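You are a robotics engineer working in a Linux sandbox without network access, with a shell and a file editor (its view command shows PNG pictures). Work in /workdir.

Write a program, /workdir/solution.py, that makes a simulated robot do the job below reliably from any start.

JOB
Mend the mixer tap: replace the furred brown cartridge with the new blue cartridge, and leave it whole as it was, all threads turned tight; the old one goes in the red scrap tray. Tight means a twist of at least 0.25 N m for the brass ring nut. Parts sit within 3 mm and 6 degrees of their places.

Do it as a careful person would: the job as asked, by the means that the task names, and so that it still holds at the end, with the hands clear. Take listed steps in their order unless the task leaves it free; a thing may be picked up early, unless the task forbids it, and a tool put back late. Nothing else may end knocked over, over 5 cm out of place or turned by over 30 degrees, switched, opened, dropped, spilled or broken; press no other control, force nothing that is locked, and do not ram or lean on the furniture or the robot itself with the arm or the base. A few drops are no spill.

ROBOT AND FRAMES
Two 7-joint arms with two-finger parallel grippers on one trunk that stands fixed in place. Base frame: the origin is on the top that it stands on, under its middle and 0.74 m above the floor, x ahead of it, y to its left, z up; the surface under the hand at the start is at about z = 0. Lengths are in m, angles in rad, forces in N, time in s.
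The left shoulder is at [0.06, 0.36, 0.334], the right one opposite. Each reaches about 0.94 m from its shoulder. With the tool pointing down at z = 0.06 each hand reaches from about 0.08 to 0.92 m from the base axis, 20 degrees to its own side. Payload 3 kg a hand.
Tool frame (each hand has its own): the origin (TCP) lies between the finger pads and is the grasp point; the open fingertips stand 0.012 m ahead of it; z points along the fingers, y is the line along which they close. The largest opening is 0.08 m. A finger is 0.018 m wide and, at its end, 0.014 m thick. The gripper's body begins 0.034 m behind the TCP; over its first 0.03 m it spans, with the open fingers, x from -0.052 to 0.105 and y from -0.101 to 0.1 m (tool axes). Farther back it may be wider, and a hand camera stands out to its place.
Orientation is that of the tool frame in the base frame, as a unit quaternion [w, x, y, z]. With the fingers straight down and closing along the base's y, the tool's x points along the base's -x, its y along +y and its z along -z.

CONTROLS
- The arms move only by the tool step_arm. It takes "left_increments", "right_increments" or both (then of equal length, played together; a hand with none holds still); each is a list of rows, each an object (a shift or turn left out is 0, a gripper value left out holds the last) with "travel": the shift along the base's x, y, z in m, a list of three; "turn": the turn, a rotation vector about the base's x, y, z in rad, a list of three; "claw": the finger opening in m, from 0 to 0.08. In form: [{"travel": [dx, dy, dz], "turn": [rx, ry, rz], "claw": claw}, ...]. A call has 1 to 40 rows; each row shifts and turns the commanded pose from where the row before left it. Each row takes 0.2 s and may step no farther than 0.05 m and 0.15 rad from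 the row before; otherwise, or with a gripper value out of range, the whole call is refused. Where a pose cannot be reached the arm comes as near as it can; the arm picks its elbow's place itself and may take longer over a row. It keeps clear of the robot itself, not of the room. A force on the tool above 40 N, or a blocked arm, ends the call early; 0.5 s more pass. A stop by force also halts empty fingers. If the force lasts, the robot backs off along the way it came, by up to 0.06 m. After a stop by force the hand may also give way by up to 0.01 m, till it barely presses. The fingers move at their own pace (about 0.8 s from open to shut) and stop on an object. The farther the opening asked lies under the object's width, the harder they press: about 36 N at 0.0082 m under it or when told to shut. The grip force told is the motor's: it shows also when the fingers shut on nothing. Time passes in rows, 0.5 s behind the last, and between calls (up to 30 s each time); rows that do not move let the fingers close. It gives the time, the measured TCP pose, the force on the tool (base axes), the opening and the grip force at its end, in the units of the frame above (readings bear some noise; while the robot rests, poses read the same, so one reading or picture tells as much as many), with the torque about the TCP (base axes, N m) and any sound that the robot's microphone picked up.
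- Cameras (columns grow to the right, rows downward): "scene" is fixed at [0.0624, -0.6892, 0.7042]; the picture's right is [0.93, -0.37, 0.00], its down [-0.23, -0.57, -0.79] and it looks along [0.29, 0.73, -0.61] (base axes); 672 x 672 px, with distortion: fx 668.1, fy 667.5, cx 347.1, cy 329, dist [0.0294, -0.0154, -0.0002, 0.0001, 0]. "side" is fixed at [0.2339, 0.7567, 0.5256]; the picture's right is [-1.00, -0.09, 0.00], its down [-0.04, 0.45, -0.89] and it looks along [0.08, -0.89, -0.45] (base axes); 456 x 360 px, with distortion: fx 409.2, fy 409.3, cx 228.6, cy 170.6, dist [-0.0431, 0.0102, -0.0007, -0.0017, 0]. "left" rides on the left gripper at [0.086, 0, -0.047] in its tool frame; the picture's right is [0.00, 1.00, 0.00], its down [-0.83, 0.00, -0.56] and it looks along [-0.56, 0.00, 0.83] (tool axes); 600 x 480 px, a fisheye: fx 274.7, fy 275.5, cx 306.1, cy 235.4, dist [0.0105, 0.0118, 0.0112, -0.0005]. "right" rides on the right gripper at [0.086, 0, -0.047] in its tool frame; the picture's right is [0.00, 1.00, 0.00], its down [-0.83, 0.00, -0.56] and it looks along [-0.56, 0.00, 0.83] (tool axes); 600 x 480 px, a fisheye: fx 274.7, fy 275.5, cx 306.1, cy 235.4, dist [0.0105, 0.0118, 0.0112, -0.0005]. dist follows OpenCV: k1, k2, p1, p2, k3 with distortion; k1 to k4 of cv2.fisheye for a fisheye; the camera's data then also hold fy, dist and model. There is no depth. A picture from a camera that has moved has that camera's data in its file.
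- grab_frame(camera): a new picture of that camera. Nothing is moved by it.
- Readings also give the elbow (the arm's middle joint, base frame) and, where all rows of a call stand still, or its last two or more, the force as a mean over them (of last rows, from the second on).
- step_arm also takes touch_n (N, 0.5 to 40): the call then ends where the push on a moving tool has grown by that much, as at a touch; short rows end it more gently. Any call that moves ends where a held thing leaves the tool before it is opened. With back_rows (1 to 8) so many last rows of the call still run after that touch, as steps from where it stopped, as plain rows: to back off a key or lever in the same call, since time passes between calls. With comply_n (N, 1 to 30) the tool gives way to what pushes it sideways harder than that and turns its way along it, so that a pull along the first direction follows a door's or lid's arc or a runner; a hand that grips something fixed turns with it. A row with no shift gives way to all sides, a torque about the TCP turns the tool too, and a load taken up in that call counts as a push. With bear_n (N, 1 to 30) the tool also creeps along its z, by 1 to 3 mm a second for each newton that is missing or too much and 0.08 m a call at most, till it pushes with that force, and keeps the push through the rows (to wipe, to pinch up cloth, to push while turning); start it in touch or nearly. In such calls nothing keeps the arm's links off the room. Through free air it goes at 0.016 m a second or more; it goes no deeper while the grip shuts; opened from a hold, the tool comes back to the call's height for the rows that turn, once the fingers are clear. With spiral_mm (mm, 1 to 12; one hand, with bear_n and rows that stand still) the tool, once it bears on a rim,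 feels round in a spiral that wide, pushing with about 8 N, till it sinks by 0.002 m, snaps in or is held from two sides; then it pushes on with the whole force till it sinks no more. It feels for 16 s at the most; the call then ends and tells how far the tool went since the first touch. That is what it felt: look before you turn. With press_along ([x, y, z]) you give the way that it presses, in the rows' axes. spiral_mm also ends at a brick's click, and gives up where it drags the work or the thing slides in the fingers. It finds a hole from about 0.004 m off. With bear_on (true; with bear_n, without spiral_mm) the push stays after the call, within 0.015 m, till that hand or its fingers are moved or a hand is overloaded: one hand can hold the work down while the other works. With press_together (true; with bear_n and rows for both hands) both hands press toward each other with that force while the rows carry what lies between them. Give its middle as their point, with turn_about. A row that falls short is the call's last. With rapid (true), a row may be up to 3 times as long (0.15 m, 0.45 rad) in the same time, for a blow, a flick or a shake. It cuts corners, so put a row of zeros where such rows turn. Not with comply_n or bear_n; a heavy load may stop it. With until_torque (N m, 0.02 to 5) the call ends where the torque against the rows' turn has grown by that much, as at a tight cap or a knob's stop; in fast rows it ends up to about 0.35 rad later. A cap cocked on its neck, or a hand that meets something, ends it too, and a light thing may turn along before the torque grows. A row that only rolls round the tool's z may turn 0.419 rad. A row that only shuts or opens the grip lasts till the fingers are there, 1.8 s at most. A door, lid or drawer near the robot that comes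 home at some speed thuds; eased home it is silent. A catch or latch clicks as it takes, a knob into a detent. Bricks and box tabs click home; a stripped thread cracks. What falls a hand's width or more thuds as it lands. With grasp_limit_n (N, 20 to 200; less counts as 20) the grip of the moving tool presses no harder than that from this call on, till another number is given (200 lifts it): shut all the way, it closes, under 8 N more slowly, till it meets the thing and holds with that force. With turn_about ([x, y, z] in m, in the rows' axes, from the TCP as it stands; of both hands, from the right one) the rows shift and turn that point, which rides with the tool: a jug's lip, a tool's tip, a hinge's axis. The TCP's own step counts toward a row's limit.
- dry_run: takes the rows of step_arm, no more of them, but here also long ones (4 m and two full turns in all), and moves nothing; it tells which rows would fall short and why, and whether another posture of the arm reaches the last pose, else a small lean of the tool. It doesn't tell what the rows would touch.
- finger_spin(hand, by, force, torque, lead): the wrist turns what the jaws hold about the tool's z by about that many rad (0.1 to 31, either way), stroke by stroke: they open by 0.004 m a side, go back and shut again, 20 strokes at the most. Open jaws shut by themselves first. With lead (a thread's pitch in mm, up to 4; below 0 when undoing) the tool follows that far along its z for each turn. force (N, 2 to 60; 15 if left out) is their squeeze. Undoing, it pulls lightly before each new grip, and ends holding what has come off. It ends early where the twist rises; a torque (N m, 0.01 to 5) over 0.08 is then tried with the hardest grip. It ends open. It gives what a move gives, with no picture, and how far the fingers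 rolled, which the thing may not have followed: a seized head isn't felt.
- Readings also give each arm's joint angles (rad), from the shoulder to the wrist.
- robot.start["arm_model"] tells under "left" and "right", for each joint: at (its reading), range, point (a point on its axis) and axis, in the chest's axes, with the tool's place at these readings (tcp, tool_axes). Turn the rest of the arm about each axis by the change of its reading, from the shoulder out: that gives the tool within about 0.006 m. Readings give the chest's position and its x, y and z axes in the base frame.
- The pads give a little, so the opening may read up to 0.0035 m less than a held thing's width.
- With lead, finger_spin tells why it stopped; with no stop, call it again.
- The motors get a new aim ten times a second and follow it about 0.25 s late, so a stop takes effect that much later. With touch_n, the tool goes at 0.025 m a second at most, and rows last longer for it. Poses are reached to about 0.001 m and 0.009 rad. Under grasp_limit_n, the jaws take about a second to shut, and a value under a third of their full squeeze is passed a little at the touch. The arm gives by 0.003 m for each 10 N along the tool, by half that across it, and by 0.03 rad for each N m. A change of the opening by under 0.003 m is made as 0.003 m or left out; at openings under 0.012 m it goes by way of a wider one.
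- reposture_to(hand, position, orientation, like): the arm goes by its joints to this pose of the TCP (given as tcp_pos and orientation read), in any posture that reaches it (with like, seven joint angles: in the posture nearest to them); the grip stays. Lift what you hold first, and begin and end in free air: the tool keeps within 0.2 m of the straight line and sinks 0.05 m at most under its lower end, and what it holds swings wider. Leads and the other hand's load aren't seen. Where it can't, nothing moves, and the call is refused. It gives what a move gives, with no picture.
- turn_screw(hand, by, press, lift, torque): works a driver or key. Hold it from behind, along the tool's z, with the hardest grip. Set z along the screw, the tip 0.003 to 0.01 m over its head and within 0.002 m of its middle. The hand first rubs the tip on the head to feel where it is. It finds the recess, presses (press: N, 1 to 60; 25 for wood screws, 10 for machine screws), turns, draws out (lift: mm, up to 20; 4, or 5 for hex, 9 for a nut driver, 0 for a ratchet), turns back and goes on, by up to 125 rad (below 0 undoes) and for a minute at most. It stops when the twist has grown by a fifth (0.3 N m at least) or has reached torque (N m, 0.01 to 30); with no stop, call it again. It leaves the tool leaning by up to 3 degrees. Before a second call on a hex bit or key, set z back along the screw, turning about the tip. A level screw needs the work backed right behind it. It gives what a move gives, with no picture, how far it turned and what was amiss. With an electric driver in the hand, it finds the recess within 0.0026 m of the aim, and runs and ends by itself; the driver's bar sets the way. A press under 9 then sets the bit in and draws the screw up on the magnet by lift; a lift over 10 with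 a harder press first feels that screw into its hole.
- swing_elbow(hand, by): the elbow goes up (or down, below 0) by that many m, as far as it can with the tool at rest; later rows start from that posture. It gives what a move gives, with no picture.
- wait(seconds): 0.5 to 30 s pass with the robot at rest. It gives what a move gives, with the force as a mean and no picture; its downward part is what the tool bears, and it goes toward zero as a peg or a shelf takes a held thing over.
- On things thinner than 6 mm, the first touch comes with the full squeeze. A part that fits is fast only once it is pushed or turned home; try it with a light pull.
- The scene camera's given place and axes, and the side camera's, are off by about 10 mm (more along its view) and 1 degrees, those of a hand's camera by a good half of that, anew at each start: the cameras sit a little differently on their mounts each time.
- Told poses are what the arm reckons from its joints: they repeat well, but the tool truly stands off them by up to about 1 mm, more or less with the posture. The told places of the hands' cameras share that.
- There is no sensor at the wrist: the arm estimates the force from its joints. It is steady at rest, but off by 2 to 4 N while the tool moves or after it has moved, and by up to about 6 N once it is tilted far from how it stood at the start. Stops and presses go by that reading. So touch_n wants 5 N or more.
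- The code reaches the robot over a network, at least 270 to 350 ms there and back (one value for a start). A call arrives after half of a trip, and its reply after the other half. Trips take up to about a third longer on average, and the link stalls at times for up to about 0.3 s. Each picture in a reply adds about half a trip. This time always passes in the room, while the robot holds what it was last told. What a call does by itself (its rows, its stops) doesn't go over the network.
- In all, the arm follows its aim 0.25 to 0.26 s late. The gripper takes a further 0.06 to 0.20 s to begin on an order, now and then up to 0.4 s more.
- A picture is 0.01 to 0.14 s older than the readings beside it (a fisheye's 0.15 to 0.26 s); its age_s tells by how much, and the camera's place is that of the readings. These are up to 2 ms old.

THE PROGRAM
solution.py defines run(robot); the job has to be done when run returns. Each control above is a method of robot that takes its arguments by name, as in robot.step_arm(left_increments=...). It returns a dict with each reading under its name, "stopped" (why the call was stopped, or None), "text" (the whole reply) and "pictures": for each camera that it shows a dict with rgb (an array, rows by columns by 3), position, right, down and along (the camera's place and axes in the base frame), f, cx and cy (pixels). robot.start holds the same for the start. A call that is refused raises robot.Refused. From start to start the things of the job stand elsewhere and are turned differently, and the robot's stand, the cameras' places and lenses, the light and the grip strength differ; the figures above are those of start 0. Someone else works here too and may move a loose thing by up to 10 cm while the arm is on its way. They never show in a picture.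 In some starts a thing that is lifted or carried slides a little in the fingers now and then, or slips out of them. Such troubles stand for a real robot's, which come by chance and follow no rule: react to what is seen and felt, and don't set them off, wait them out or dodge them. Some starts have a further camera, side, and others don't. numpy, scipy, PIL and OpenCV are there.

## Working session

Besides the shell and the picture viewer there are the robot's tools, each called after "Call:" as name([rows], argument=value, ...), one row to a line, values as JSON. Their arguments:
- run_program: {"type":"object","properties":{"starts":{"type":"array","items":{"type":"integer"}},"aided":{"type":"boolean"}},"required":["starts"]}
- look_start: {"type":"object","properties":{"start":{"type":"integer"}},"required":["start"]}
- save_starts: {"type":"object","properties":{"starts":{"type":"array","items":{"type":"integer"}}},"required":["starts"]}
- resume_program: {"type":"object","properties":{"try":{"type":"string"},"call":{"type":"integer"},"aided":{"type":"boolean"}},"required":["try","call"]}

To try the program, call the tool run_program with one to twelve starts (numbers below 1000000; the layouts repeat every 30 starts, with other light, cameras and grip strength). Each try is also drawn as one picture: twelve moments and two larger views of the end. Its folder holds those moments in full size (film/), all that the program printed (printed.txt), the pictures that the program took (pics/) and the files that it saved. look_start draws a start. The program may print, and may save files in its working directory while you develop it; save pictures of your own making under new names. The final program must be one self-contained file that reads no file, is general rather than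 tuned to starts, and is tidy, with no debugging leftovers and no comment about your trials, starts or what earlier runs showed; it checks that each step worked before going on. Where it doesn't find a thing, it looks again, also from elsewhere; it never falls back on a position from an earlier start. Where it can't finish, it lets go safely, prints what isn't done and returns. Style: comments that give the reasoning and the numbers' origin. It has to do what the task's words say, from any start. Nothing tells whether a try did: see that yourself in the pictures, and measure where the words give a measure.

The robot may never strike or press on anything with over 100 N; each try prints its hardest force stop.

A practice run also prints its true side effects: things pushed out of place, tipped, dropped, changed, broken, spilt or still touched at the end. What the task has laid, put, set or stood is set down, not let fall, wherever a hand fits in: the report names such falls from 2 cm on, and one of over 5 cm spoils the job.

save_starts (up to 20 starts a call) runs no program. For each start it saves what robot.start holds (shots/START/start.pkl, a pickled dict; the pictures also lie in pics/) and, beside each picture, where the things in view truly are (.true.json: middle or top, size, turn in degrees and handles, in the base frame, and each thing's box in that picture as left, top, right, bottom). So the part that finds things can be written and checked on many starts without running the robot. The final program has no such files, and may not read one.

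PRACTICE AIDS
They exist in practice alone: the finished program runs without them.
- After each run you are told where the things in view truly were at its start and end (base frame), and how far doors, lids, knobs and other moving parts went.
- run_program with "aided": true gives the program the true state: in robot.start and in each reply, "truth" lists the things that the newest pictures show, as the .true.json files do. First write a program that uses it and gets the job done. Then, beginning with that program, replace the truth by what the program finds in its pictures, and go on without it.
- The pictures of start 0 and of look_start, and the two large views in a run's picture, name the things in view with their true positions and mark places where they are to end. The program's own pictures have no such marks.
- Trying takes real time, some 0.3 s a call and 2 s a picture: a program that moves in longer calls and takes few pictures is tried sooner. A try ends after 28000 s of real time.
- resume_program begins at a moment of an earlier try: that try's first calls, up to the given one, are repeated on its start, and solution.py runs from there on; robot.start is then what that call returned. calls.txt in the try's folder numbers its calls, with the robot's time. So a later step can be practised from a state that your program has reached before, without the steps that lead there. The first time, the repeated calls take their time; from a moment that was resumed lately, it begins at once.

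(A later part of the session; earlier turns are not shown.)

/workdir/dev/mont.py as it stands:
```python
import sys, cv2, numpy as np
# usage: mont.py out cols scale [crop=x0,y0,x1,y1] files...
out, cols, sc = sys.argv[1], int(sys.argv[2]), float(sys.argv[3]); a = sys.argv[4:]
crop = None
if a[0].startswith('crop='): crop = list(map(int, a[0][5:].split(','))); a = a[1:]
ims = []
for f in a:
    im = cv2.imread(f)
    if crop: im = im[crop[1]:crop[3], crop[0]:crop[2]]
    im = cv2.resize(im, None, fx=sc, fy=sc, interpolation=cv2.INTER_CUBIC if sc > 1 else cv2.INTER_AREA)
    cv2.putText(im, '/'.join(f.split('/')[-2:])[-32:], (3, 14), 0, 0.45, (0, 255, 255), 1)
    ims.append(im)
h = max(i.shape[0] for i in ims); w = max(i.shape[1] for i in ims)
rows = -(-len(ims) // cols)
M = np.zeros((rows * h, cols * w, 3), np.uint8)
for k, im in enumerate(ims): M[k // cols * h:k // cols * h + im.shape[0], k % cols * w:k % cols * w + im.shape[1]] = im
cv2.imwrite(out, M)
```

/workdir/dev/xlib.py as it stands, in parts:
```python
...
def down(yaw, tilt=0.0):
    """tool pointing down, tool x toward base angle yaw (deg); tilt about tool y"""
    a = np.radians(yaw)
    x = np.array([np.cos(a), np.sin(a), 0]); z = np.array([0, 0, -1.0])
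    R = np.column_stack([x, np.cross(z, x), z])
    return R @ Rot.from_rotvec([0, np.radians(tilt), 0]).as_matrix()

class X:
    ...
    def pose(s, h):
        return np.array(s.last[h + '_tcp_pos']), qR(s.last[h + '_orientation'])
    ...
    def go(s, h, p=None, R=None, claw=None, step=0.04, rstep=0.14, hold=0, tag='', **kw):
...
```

```bash
cd /workdir; python - <<'E'
import pickle, numpy as np, json, glob
np.set_printoptions(suppress=True, linewidth=200)
SR=np.array([0.06,-0.36]); SL=np.array([0.06,0.36])
for i in range(20):
    T={}
    for f in glob.glob(f'shots/{i}/pics/*.true.json'):
        for t in json.load(open(f))['things']: T[t['name']]=t
    g=lambda n: np.array(T[n]['centre'][:2]) if n in T else np.array([np.nan]*2)
    tap,bl,rd,lf=g('chrome dome'),g('blue cartridge'),g('red scrap tray'),g('mixer tap leaflet')
    n=np.linalg.norm
    ly=np.radians(T['mixer tap leaflet']['yaw']); nrm=np.array([np.sin(ly),-np.cos(ly)]); tg=np.array([np.cos(ly),np.sin(ly)])
    print(i,'tap',tap,T['chrome dome']['yaw'],'R%.2f L%.2f'%(n(tap-SR),n(tap-SL)),'| blue',bl,'R%.2f L%.2f tap%.2f'%(n(bl-SR),n(bl-SL),n(bl-tap)),'| red',rd,'R%.2f L%.2f'%(n(rd-SR),n(rd-SL)),'| leaf',lf,T['mixer tap leaflet']['yaw'],'tap-foot %.2f blue-foot %.2f'%((tap-lf)@nrm-0.0965,(bl-lf)@nrm-0.0965))
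d=pickle.load(open('shots/1/start.pkl','rb'))
print(json.dumps(d['arm_model']['right'],default=lambda a:np.array(a).tolist()))
print([j['range'] for j in d['arm_model']['left']['joints']] if 'joints' in d['arm_model']['left'] else d['arm_model']['left'].keys())
print(d['text'])
E
tail -60 runs/014_start1/printed.txt | cut -c1-200
```

```text
0 tap [0.275 0.021] -116.0 R0.44 L0.40 | blue [0.246 0.225] R0.61 L0.23 tap0.21 | red [nan nan] Rnan Lnan | leaf [0.512 0.168] -84.0 tap-foot 0.15 blue-foot 0.16
1 tap [0.37 0.01] -81.0 R0.48 L0.47 | blue [0.346 0.225] R0.65 L0.32 tap0.22 | red [ 0.389 -0.286] R0.34 L0.72 | leaf [0.622 0.225] -88.0 tap-foot 0.16 blue-foot 0.18
2 tap [0.33  0.129] -123.0 R0.56 L0.36 | blue [0.346 0.325] R0.74 L0.29 tap0.20 | red [nan nan] Rnan Lnan | leaf [0.578 0.217] -86.0 tap-foot 0.16 blue-foot 0.13
3 tap [0.331 0.013] -102.0 R0.46 L0.44 | blue [0.346 0.225] R0.65 L0.32 tap0.21 | red [ 0.358 -0.288] R0.31 L0.71 | leaf [0.589 0.159] -100.0 tap-foot 0.13 blue-foot 0.15
4 tap [0.37  0.066] -79.0 R0.53 L0.43 | blue [0.346 0.225] R0.65 L0.32 tap0.16 | red [ 0.362 -0.266] R0.32 L0.70 | leaf [0.613 0.21 ] -85.0 tap-foot 0.16 blue-foot 0.17
5 tap [0.295 0.098] -107.0 R0.51 L0.35 | blue [0.246 0.275] R0.66 L0.20 tap0.18 | red [ 0.317 -0.225] R0.29 L0.64 | leaf [0.517 0.247] -93.0 tap-foot 0.12 blue-foot 0.18
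6 tap [ 0.284 -0.034] -104.0 R0.40 L0.45 | blue [0.246 0.125] R0.52 L0.30 tap0.16 | red [ 0.317 -0.309] R0.26 L0.72 | leaf [0.517 0.1  ] -87.0 tap-foot 0.14 blue-foot 0.17
7 tap [0.293 0.033] -80.0 R0.46 L0.40 | blue [0.346 0.225] R0.65 L0.32 tap0.20 | red [nan nan] Rnan Lnan | leaf [0.609 0.216] -86.0 tap-foot 0.23 blue-foot 0.17
8 tap [ 0.315 -0.052] -120.0 R0.40 L0.48 | blue [0.346 0.125] R0.56 L0.37 tap0.18 | red [nan nan] Rnan Lnan | leaf [0.581 0.127] -97.0 tap-foot 0.15 blue-foot 0.14
9 tap [0.323 0.027] -93.0 R0.47 L0.42 | blue [0.346 0.225] R0.65 L0.32 tap0.20 | red [nan nan] Rnan Lnan | leaf [0.594 0.229] -93.0 tap-foot 0.16 blue-foot 0.15
10 tap [ 0.288 -0.005] -135.0 R0.42 L0.43 | blue [0.296 0.175] R0.58 L0.30 tap0.18 | red [ 0.334 -0.28 ] R0.29 L0.70 | leaf [0.55  0.148] -82.0 tap-foot 0.18 blue-foot 0.15
11 tap [0.427 0.025] -91.0 R0.53 L0.50 | blue [0.346 0.225] R0.65 L0.32 tap0.22 | red [ 0.368 -0.266] R0.32 L0.70 | leaf [0.633 0.195] -89.0 tap-foot 0.11 blue-foot 0.19
12 tap [ 0.314 -0.011] -90.0 R0.43 L0.45 | blue [0.296 0.175] R0.58 L0.30 tap0.19 | red [nan nan] Rnan Lnan | leaf [0.532 0.135] -91.0 tap-foot 0.12 blue-foot 0.14
13 tap [0.373 0.042] -137.0 R0.51 L0.45 | blue [0.346 0.275] R0.70 L0.30 tap0.23 | red [nan nan] Rnan Lnan | leaf [0.608 0.241] -88.0 tap-foot 0.15 blue-foot 0.16
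14 tap [0.242 0.12 ] -100.0 R0.51 L0.30 | blue [0.296 0.275] R0.68 L0.25 tap0.16 | red [nan nan] Rnan Lnan | leaf [0.556 0.226] -97.0 tap-foot 0.20 blue-foot 0.17
15 tap [ 0.349 -0.064] -123.0 R0.41 L0.51 | blue [0.296 0.125] R0.54 L0.33 tap0.20 | red [ 0.31  -0.406] R0.25 L0.81 | leaf [0.58  0.057] -89.0 tap-foot 0.14 blue-foot 0.19
16 tap [0.239 0.146] -79.0 R0.54 L0.28 | blue [0.346 0.325] R0.74 L0.29 tap0.21 | red [ 0.363 -0.2  ] R0.34 L0.64 | leaf [0.608 0.273] -85.0 tap-foot 0.28 blue-foot 0.16
17 tap [ 0.22 -0.11] -16.0 R0.30 L0.50 | blue [0.296 0.125] R0.54 L0.33 tap0.25 | red [ 0.349 -0.411] R0.29 L0.82 | leaf [0.551 0.093] -84.0 tap-foot 0.25 blue-foot 0.15
18 tap [0.235 0.028] -63.0 R0.43 L0.38 | blue [0.246 0.225] R0.61 L0.23 tap0.20 | red [nan nan] Rnan Lnan | leaf [0.53  0.218] -89.0 tap-foot 0.20 blue-foot 0.19
19 tap [0.284 0.101] -118.0 R0.51 L0.34 | blue [0.296 0.275] R0.68 L0.25 tap0.17 | red [nan nan] Rnan Lnan | leaf [0.539 0.188] -95.0 tap-foot 0.15 blue-foot 0.15
{"at": [0.11345, 0.14626, 0.07889, 1.8031, -0.01239, 1.19293, 0.20054], "range": [[-2.86234, 2.86234], [-1.72788, 1.72788], [-2.86234, 2.86234], [0.10472, 3.03687], [-2.86234, 2.86234], [-0.57596, 3.12414], [-3.64774, 2.07694]], "point": [[0.06, -0.36, 0.0], [0.06, -0.36, 0.0], [0.1058, -0.3548, 0.3127], [0.1859, -0.3391, 0.3007], [0.566, -0.2647, 0.2356], [0.566, -0.2647, 0.2356], [0.6523, -0.2475, 0.1286]], "axis": [[0.0, 0.0, 1.0], [-0.1132, 0.9936, 0.0], [0.1448, 0.0165, 0.9893], [-0.1903, 0.9817, 0.0115], [0.9116, 0.181, -0.3692], [-0.1948, 0.9809, 0.0], [-0.0002, 0.0, -1.0]], "slides": [false, false, false, false, false, false, false], "tcp": [0.6523, -0.2475, 0.0286], "tool_axes": [[-1.0, 0.0045, 0.0002], [0.0045, 1.0, 0.0], [-0.0002, 0.0, -1.0]]}
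dict_keys(['at', 'range', 'point', 'axis', 'slides', 'tcp', 'tool_axes'])
clock: 0.0
left_tcp_pos: [0.6107, 0.195, 0.4042]
left_orientation: [0.0, 0.0, 1.0, 0.0]
left_force: [0.0, 0.0, 0.0]
left_torque: [0.0, 0.0, 0.0]
left_width: 0.08
left_grip_force: 0.0
left_joint angles: [0.213, 0.042, 0.079, 1.829, -0.003, 1.271, 0.293]
left_elbow: [0.152, 0.3329, 0.6459]
right_tcp_pos: [0.6525, -0.2476, 0.3624]
right_orientation: [0.0, 0.003, 1.0, 0.0]
right_force: [0.0, 0.0, 0.0]
right_torque: [0.0, 0.0, 0.0]
right_width: 0.08
right_grip_force: 0.1
right_joint angles: [0.113, 0.147, 0.079, 1.803, -0.012, 1.192, 0.201]
right_elbow: [0.1859, -0.339, 0.6351]
chest position: [-0.0001, 0.0002, 0.3338]
chest axes: [[1.0, 0.0, 0.0], [0.0, 1.0, 0.0], [0.0, 0.0, 1.0]]
[12.3] grip lever right p=[0.3698 0.01   0.1846] yaw=-81.0 z=[ 0.    -0.003 -1.   ] F=[-0.2, 0.9, 1.2] T=[0.02, -0.06, 0.17] w=0.0313 g=37.0 j7=-0.833 
      heard: pop
[23.4] put lever right p=[ 0.5202 -0.1596  0.0168] yaw=-81.0 z=[ 0.    -0.003 -1.   ] F=[0.0, 0.7, 0.3] T=[0.01, 0.19, 0.12] w=0.0313 g=37.0 j7=-1.203 
      stopped in row 1 (right hand): the force on the tool changed by as much as was asked; 's line, as far along as the tool got
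[37.2] grip dome right p=[0.3694 0.0097 0.1511] yaw=-159.8 z=[ 0.004 -0.001 -1.   ] F=[-2.6, 0.1, 1.1] T=[0.04, -0.29, 0.08] w=0.0563 g=37.3 j7=0.611 
      heard: pop
[49.8] put dome right p=[ 0.5401 -0.3612  0.0308] yaw=-159.8 z=[ 0.004 -0.001 -1.   ] F=[-2.3, -1.0, 1.2] T=[0.21, -0.09, 0.0] w=0.0563 g=36.9 j7=-0.361 
      stopped in row 1 (right hand): the force on the tool changed by as much as was asked; 's line, as far along as the tool got
grip hand yaw -100.0 z 0.1520 Tz 0.07 F [0.4, 1.8, 1.2] nut -81.0 [0.37, 0.01, 0.142] 0 tap -81.0 []
tighten as built hand yaw -103.1 z 0.1520 Tz 0.13 F [0.9, 1.8, 0.6] nut -84.0 [0.37, 0.01, 0.142] 0 tap -81.0 []
tighten as built hand yaw -105.8 z 0.1520 Tz 0.1 F [1.1, -2.2, 0.9] nut -87.0 [0.37, 0.01, 0.142] 0 tap -81.0 []
tighten as built hand yaw -108.6 z 0.1520 Tz 0.06 F [2.0, -2.5, 1.4] nut -89.0 [0.37, 0.01, 0.142] 0 tap -81.0 []
tighten as built hand yaw -111.6 z 0.1519 Tz 0.15 F [2.7, -3.7, 0.8] nut -92.0 [0.37, 0.01, 0.142] 0 tap -81.0 []
tighten as built hand yaw -114.1 z 0.1519 Tz 0.47 F [2.9, -3.9, -0.2] nut -95.0 [0.37, 0.01, 0.142] 0 tap -81.0 []
tighten as built hand yaw -116.8 z 0.1519 Tz 0.56 F [2.1, -3.5, 0.4] nut -97.0 [0.37, 0.01, 0.142] 0 tap -81.0 []
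tighten as built hand yaw -119.3 z 0.1520 Tz 0.64 F [1.8, -1.1, -0.5] nut -99.0 [0.37, 0.01, 0.142] 0 tap -81.0 []
tighten as built hand yaw -122.3 z 0.1521 Tz 0.54 F [2.2, -1.9, -1.3] nut -100.0 [0.37, 0.01, 0.142] 0 tap -81.0 []
tighten as built hand yaw -125.2 z 0.1522 Tz 0.4 F [1.4, -1.4, -1.4] nut -100.0 [0.37, 0.01, 0.142] 0 tap -81.0 []
tighten as built hand yaw -128.4 z 0.1523 Tz 0.16 F [-0.9, -3.3, -1.5] nut -100.0 [0.37, 0.01, 0.142] 0 tap -81.0 []
tighten as built hand yaw -131.7 z 0.1523 Tz 0.03 F [2.8, -1.2, 0.1] nut -100.0 [0.37, 0.01, 0.142] 0 tap -81.0 []
tighten as built hand yaw -134.7 z 0.1525 Tz 0.13 F [2.0, -4.3, -0.6] nut -100.0 [0.37, 0.01, 0.142] 0 tap -81.0 []
tighten as built hand yaw -136.8 z 0.1525 Tz 0.21 F [0.6, -4.7, 0.9] nut -100.0 [0.37, 0.01, 0.142] 0 tap -81.0 []
tighten as built hand yaw -139.5 z 0.1523 Tz 0.51 F [0.2, -4.3, 1.5] nut -100.0 [0.37, 0.01, 0.142] 0 tap -81.0 []
tighten as built hand yaw -142.6 z 0.1523 Tz 0.4 F [3.4, -1.6, 0.2] nut -101.0 [0.37, 0.01, 0.142] 0 tap -81.0 []
tighten as built hand yaw -145.6 z 0.1524 Tz 0.23 F [1.8, -3.6, -0.2] nut -101.0 [0.37, 0.01, 0.142] 0 tap -81.0 []
tighten as built hand yaw -148.4 z 0.1524 Tz 0.18 F [0.8, 1.3, 0.1] nut -101.0 [0.37, 0.01, 0.142] 0 tap -81.0 []
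tighten as built hand yaw -151.9 z 0.1523 Tz -0.11 F [-1.2, 0.8, -0.1] nut -101.0 [0.37, 0.01, 0.142] 0 tap -81.0 []
tighten as built hand yaw -154.5 z 0.1522 Tz -0.06 F [-2.4, 1.6, 0.4] nut -101.0 [0.37, 0.01, 0.142] 0 tap -81.0 []
tighten as built hand yaw -156.5 z 0.1521 Tz 0.4 F [-1.3, 0.7, -0.2] nut -101.0 [0.37, 0.01, 0.142] 0 tap -81.0 []
tighten as built hand yaw -159.4 z 0.1520 Tz 0.48 F [-0.6, -0.2, -1.4] nut -101.0 [0.37, 0.01, 0.142] 0 tap -81.0 []
tighten as built hand yaw -162.8 z 0.1520 Tz 0.23 F [-0.3, -0.7, -0.2] nut -101.0 [0.37, 0.01, 0.142] 0 tap -81.0 []
open hand yaw -162.9 z 0.1519 Tz 0.11 F [-0.5, -0.2, -0.6] nut -101.0 [0.37, 0.01, 0.142] 0 tap -81.0 []
grip hand yaw -162.8 z 0.1519 Tz 0.28 F [-0.6, -0.4, -0.8] nut -101.0 [0.37, 0.01, 0.142] 0 tap -81.0 []
loosen hand yaw -161.5 z 0.1519 Tz -0.14 F [-0.1, 0.5, -0.3] nut -101.0 [0.37, 0.01, 0.142] 0 tap -81.0 []
loosen hand yaw -159.7 z 0.1519 Tz -0.07 F [0.0, 0.5, 0.3] nut -101.0 [0.37, 0.01, 0.142] 0 tap -81.0 []
loosen hand yaw -157.7 z 0.1519 Tz -0.02 F [0.0, 0.9, -0.3] nut -101.0 [0.37, 0.01, 0.142] 0 tap -81.0 []
loosen hand yaw -156.2 z 0.1518 Tz -0.27 F [0.1, 0.7, -0.3] nut -101.0 [0.37, 0.01, 0.142] 0 tap -81.0 []
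loosen hand yaw -154.8 z 0.1518 Tz -0.07 F [-1.1, 0.5, 0.3] nut -101.0 [0.37, 0.01, 0.142] 0 tap -81.0 []
loosen hand yaw -153.3 z 0.1518 Tz -0.46 F [-2.2, -0.3, 0.9] nut -100.0 [0.37, 0.01, 0.142] 0 tap -81.0 []
loosen hand yaw -151.6 z 0.1519 Tz -0.27 F [-1.6, 0.0, -0.8] nut -100.0 [0.37, 0.01, 0.142] 0 tap -81.0 []
loosen hand yaw -150.0 z 0.1519 Tz -0.22 F [-2.3, 0.4, -0.3] nut -100.0 [0.37, 0.01, 0.142] 0 tap -81.0 []
loosen hand yaw -148.3 z 0.1518 Tz -0.58 F [-1.2, -3.2, 0.5] nut -99.0 [0.37, 0.01, 0.142] 0 tap -81.0 []
loosen hand yaw -146.3 z 0.1518 Tz -0.29 F [-1.6, -5.5, 0.7] nut -99.0 [0.37, 0.01, 0.142] 0 tap -81.0 []
```

```bash
cd /workdir/dev; cat > e10.py <<'E'
def run(robot):
    x = X(robot); h = 'right'
    x.go('left', [0.3, 0.68, 0.40], down(235))
    S = np.array([0.06, -0.36, 0])
    def dry(p, R):
        p0, R0 = x.pose(h)
        rv = Rot.from_matrix(R @ R0.T).as_rotvec()
        r = robot.dry_run(right_increments=[{'travel': (p - p0).tolist(), 'turn': rv.tolist()}])
        return r['text']
    first = True
    for rel in (0, 60, -60, 120):
        x.go(h, S + [0.42, 0, 0.25], down(180 + rel), tag='start')
        for z in (0.05, 0.25):
            for lean in (0, 15, 30, 45):
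                L = Rot.from_rotvec([0, np.radians(lean), 0]).as_matrix()   # tool z toward -x (inward)
                lo, hi = 0.05, 0.42
                for k in range(5):
                    m = (lo + hi) / 2
                    t = dry(S + [m, 0, z], L @ down(180 + rel))
                    if first: print(t)
                    bad = 'short' in t or 'out of reach' in t
                    if bad: lo = m; why = t
                    else: hi = m
                first = False
                print('rel', rel, 'z', z, 'lean', lean, 'min r %.3f' % hi, why[:200].replace('\n', ' '))
E
cat xlib.py e10.py > ../solution.py
```

```text
(no output)
```

Call:
run_program(starts=[1], aided=true)

```text
start 1: the program crashed; ended at 62 s after 125 calls; force stops 0; side effects: none; picture: runs/015_start1/film.png
truly, at the start (base frame, m): spare mixer tap middle [0.379, -0.044, 0.069], turned -81.0 degrees; blue cartridge middle [0.346, 0.225, 0.039], turned -90.0 degrees; chrome dome middle [0.37, 0.01, 0.143], turned -81.0 degrees; chrome lever middle [0.376, -0.027, 0.18], turned -81.0 degrees; tap scrap top [0.389, -0.286, 0.004], turned -84.0 degrees; mixer tap leaflet middle [0.622, 0.225, 0.133], turned -88.0 degrees; red scrap tray middle [0.389, -0.286, 0.013], turned -84.0 degrees
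truly, at the end (base frame, m): spare mixer tap middle [0.379, -0.044, 0.069], turned -81.0 degrees; blue cartridge middle [0.346, 0.225, 0.039], turned -90.0 degrees; chrome dome middle [0.37, 0.01, 0.143], turned -81.0 degrees; chrome lever middle [0.376, -0.027, 0.18], turned -81.0 degrees; furred brown cartridge middle [0.368, 0.01, 0.147], turned -81.0 degrees; tap scrap top [0.389, -0.286, 0.004], turned -84.0 degrees; red scrap tray middle [0.389, -0.286, 0.013], turned -84.0 degrees; folded teal t-shirt middle [0.183, 0.771, 0.03], turned -89.0 degrees; folded teal t-shirt middle [0.189, 0.776, 0.01], turned -91.0 degrees
 r 0.200 right hand would fall short: row 1 (row 1: the arm would meet the robot's body; short by 0.011 m and 0.017 rad; another posture of the arm reaches the last pose)
rel -60 z 0.05 lean 30 min r 0.154 right hand would fall short: row 1 (row 1: the arm would meet the robot's body; short by 0.014 m and 0.017 rad; no clear posture reaches the last pose from here; it does with the tool turned by [-0.22
rel -60 z 0.05 lean 45 min r 0.142 right hand would fall short: row 1 (row 1: the arm would meet the robot's body; short by 0.016 m and 0.035 rad; no clear posture reaches the last pose from here; it does with the tool turned by [-0.19
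rel -60 z 0.25 lean 0 min r 0.235 right hand would fall short: row 1 (row 1: the arm would meet the robot's body; short by 0.011 m and 0.0 rad; no clear posture reaches the last pose from here; it does with the tool turned by [-0.14, 
rel -60 z 0.25 lean 15 min r 0.177 right hand would fall short: row 1 (row 1: the arm would meet the robot's body; short by 0.005 m and 0.0 rad; no clear posture reaches the last pose from here; it does with the tool turned by [-0.122,
rel -60 z 0.25 lean 30 min r 0.131 right hand would fall short: row 1 (row 1: the arm would meet the robot's body; short by 0.008 m and 0.017 rad; no clear posture reaches the last pose from here; it does with the tool turned by [-0.10
rel -60 z 0.25 lean 45 min r 0.108 right hand would fall short: row 1 (row 1: the arm would meet the robot's body; short by 0.016 m and 0.035 rad; no clear posture reaches the last pose from here; it does with the tool turned by [-0.08
[62.2] start right p=[ 0.4797 -0.3616  0.2501] yaw=7.1 z=[ 0.002  0.002 -1.   ] F=[-2.7, 0.4, -1.0] T=[-0.17, -0.26, -0.1] w=0.08 g=0.1 j7=2.07 
      right hand out of reach, approached as far as the arm can: row 15 (row 15: joint 2, 7 at its end (1 is at the shoulder); short by 0.002 m and 0.07 rad)
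Traceback (most recent call last):
  File "solution.py", line 83, in run
    x.go(h, S + [0.42, 0, 0.25], down(180 + rel), tag='start')
    ~~~~^^^^^^^^^^^^^^^^^^^^^^^^^^^^^^^^^^^^^^^^^^^^^^^^^^^^^^
  File "solution.py", line 47, in go
    if 'out of reach' in s.last['text']: raise RuntimeError('reach')
                                         ^^^^^^^^^^^^^^^^^^^^^^^^^^^
RuntimeError: reach
```

```bash
cd /workdir; cut -c1-150 runs/015_start1/printed.txt | sed 's/right hand would fall short: row 1 (row 1: //'
```

```text
[4.5] go left p=[0.3008 0.6795 0.3997] yaw=-125.0 z=[ 0.002  0.001 -1.   ] F=[2.6, -0.8, -0.6] T=[0.2, 0.27, -0.14] w=0.08 g=0.1 j7=0.258 
[6.6] start right p=[ 0.48   -0.3601  0.2505] yaw=179.7 z=[ 0.004  0.004 -1.   ] F=[-1.9, 1.4, 0.7] T=[0.01, -0.07, 0.05] w=0.08 g=0.1 j7=0.007 
every row is in reach
the arm would meet the robot's body; short by 0.151 m and 0.0 rad; no clear posture reaches the last pose f
the arm would meet the robot's body; short by 0.094 m and 0.0 rad; no clear posture reaches the last pose f
joint 4 at its end (1 is at the shoulder); short by 0.057 m and 0.0 rad; another posture of the arm reaches
joint 4 at its end (1 is at the shoulder); short by 0.027 m and 0.0 rad; another posture of the arm reaches
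rel 0 z 0.05 lean 0 min r 0.235 joint 4 at its end (1 is at the shoulder); short by 0.027 m and 0.0 rad; an
rel 0 z 0.05 lean 15 min r 0.200 the arm would meet the robot's body; short by 0.008 m and 0.0 rad; another
rel 0 z 0.05 lean 30 min r 0.166 the arm would meet the robot's body; short by 0.01 m and 0.017 rad; no cle
rel 0 z 0.05 lean 45 min r 0.131 the arm would meet the robot's body; short by 0.004 m and 0.017 rad; no cl
rel 0 z 0.25 lean 0 min r 0.235 the arm would meet the robot's body; short by 0.006 m and 0.0 rad; no clear
rel 0 z 0.25 lean 15 min r 0.177 the arm would meet the robot's body; short by 0.019 m and 0.017 rad; no cl
rel 0 z 0.25 lean 30 min r 0.142 the arm would meet the robot's body; short by 0.005 m and 0.0 rad; no clea
rel 0 z 0.25 lean 45 min r 0.108 the arm would meet the robot's body; short by 0.004 m and 0.017 rad; no cl
[24.0] start right p=[ 0.4802 -0.3601  0.2501] yaw=-119.6 z=[-0.002  0.003 -1.   ] F=[0.2, -1.1, 0.2] T=[0.15, 0.07, 0.05] w=0.08 g=0.1 j7=-1.016 
rel 60 z 0.05 lean 0 min r 0.235 joint 4 at its end (1 is at the shoulder); short by 0.031 m and 0.0 rad; a
rel 60 z 0.05 lean 15 min r 0.200 the arm would meet the robot's body; short by 0.015 m and 0.017 rad; anot
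rel 60 z 0.05 lean 30 min r 0.166 the arm would meet the robot's body; short by 0.004 m and 0.0 rad; no cle
rel 60 z 0.05 lean 45 min r 0.154 the arm would meet the robot's body; short by 0.006 m and 0.017 rad; no c
rel 60 z 0.25 lean 0 min r 0.223 joint 2, 4 at its end (1 is at the shoulder); short by 0.006 m and 0.0 rad
rel 60 z 0.25 lean 15 min r 0.177 the arm would meet the robot's body; short by 0.005 m and 0.0 rad; no cle
rel 60 z 0.25 lean 30 min r 0.131 the arm would meet the robot's body; short by 0.017 m and 0.035 rad; no c
rel 60 z 0.25 lean 45 min r 0.096 the arm would meet the robot's body; short by 0.019 m and 0.052 rad; no c
[43.3] start right p=[ 0.4801 -0.36    0.2505] yaw=120.0 z=[ 0.001 -0.003 -1.   ] F=[-2.2, -0.1, 0.4] T=[0.14, -0.08, -0.12] w=0.08 g=0.2 j7=1.019 
rel -60 z 0.05 lean 0 min r 0.235 joint 4 at its end (1 is at the shoulder); short by 0.03 m and 0.0 rad; a
rel -60 z 0.05 lean 15 min r 0.200 the arm would meet the robot's body; short by 0.011 m and 0.017 rad; ano
rel -60 z 0.05 lean 30 min r 0.154 the arm would meet the robot's body; short by 0.014 m and 0.017 rad; no 
rel -60 z 0.05 lean 45 min r 0.142 the arm would meet the robot's body; short by 0.016 m and 0.035 rad; no 
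rel -60 z 0.25 lean 0 min r 0.235 the arm would meet the robot's body; short by 0.011 m and 0.0 rad; no cle
rel -60 z 0.25 lean 15 min r 0.177 the arm would meet the robot's body; short by 0.005 m and 0.0 rad; no cl
rel -60 z 0.25 lean 30 min r 0.131 the arm would meet the robot's body; short by 0.008 m and 0.017 rad; no 
rel -60 z 0.25 lean 45 min r 0.108 the arm would meet the robot's body; short by 0.016 m and 0.035 rad; no 
[62.2] start right p=[ 0.4797 -0.3616  0.2501] yaw=7.1 z=[ 0.002  0.002 -1.   ] F=[-2.7, 0.4, -1.0] T=[-0.17, -0.26, -0.1] w=0.08 g=0.1 j7=2.07 
      right hand out of reach, approached as far as the arm can: row 15 (row 15: joint 2, 7 at its end (1 is at the shoulder); short by 0.002 m and 0.
Traceback (most recent call last):
  File "solution.py", line 83, in run
    x.go(h, S + [0.42, 0, 0.25], down(180 + rel), tag='start')
    ~~~~^^^^^^^^^^^^^^^^^^^^^^^^^^^^^^^^^^^^^^^^^^^^^^^^^^^^^^
  File "solution.py", line 47, in go
    if 'out of reach' in s.last['text']: raise RuntimeError('reach')
                                         ^^^^^^^^^^^^^^^^^^^^^^^^^^^
RuntimeError: reach
```

```bash
cd /workdir; R=runs/012_start1; python dev/mont.py /tmp/a.png 3 3 crop=215,230,415,450 $R/blue_b.png $R/old_b.png $R/m1.png $R/e1.png $R/f1.png $R/m2.png; python dev/mont.py /tmp/b.png 3 3.5 crop=230,160,400,345 $R/blue_a.png $R/old_a.png $R/nut_c.png $R/dome_c.png $R/lever_c.png $R/lever_a.png
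```

```text
(no output)
```

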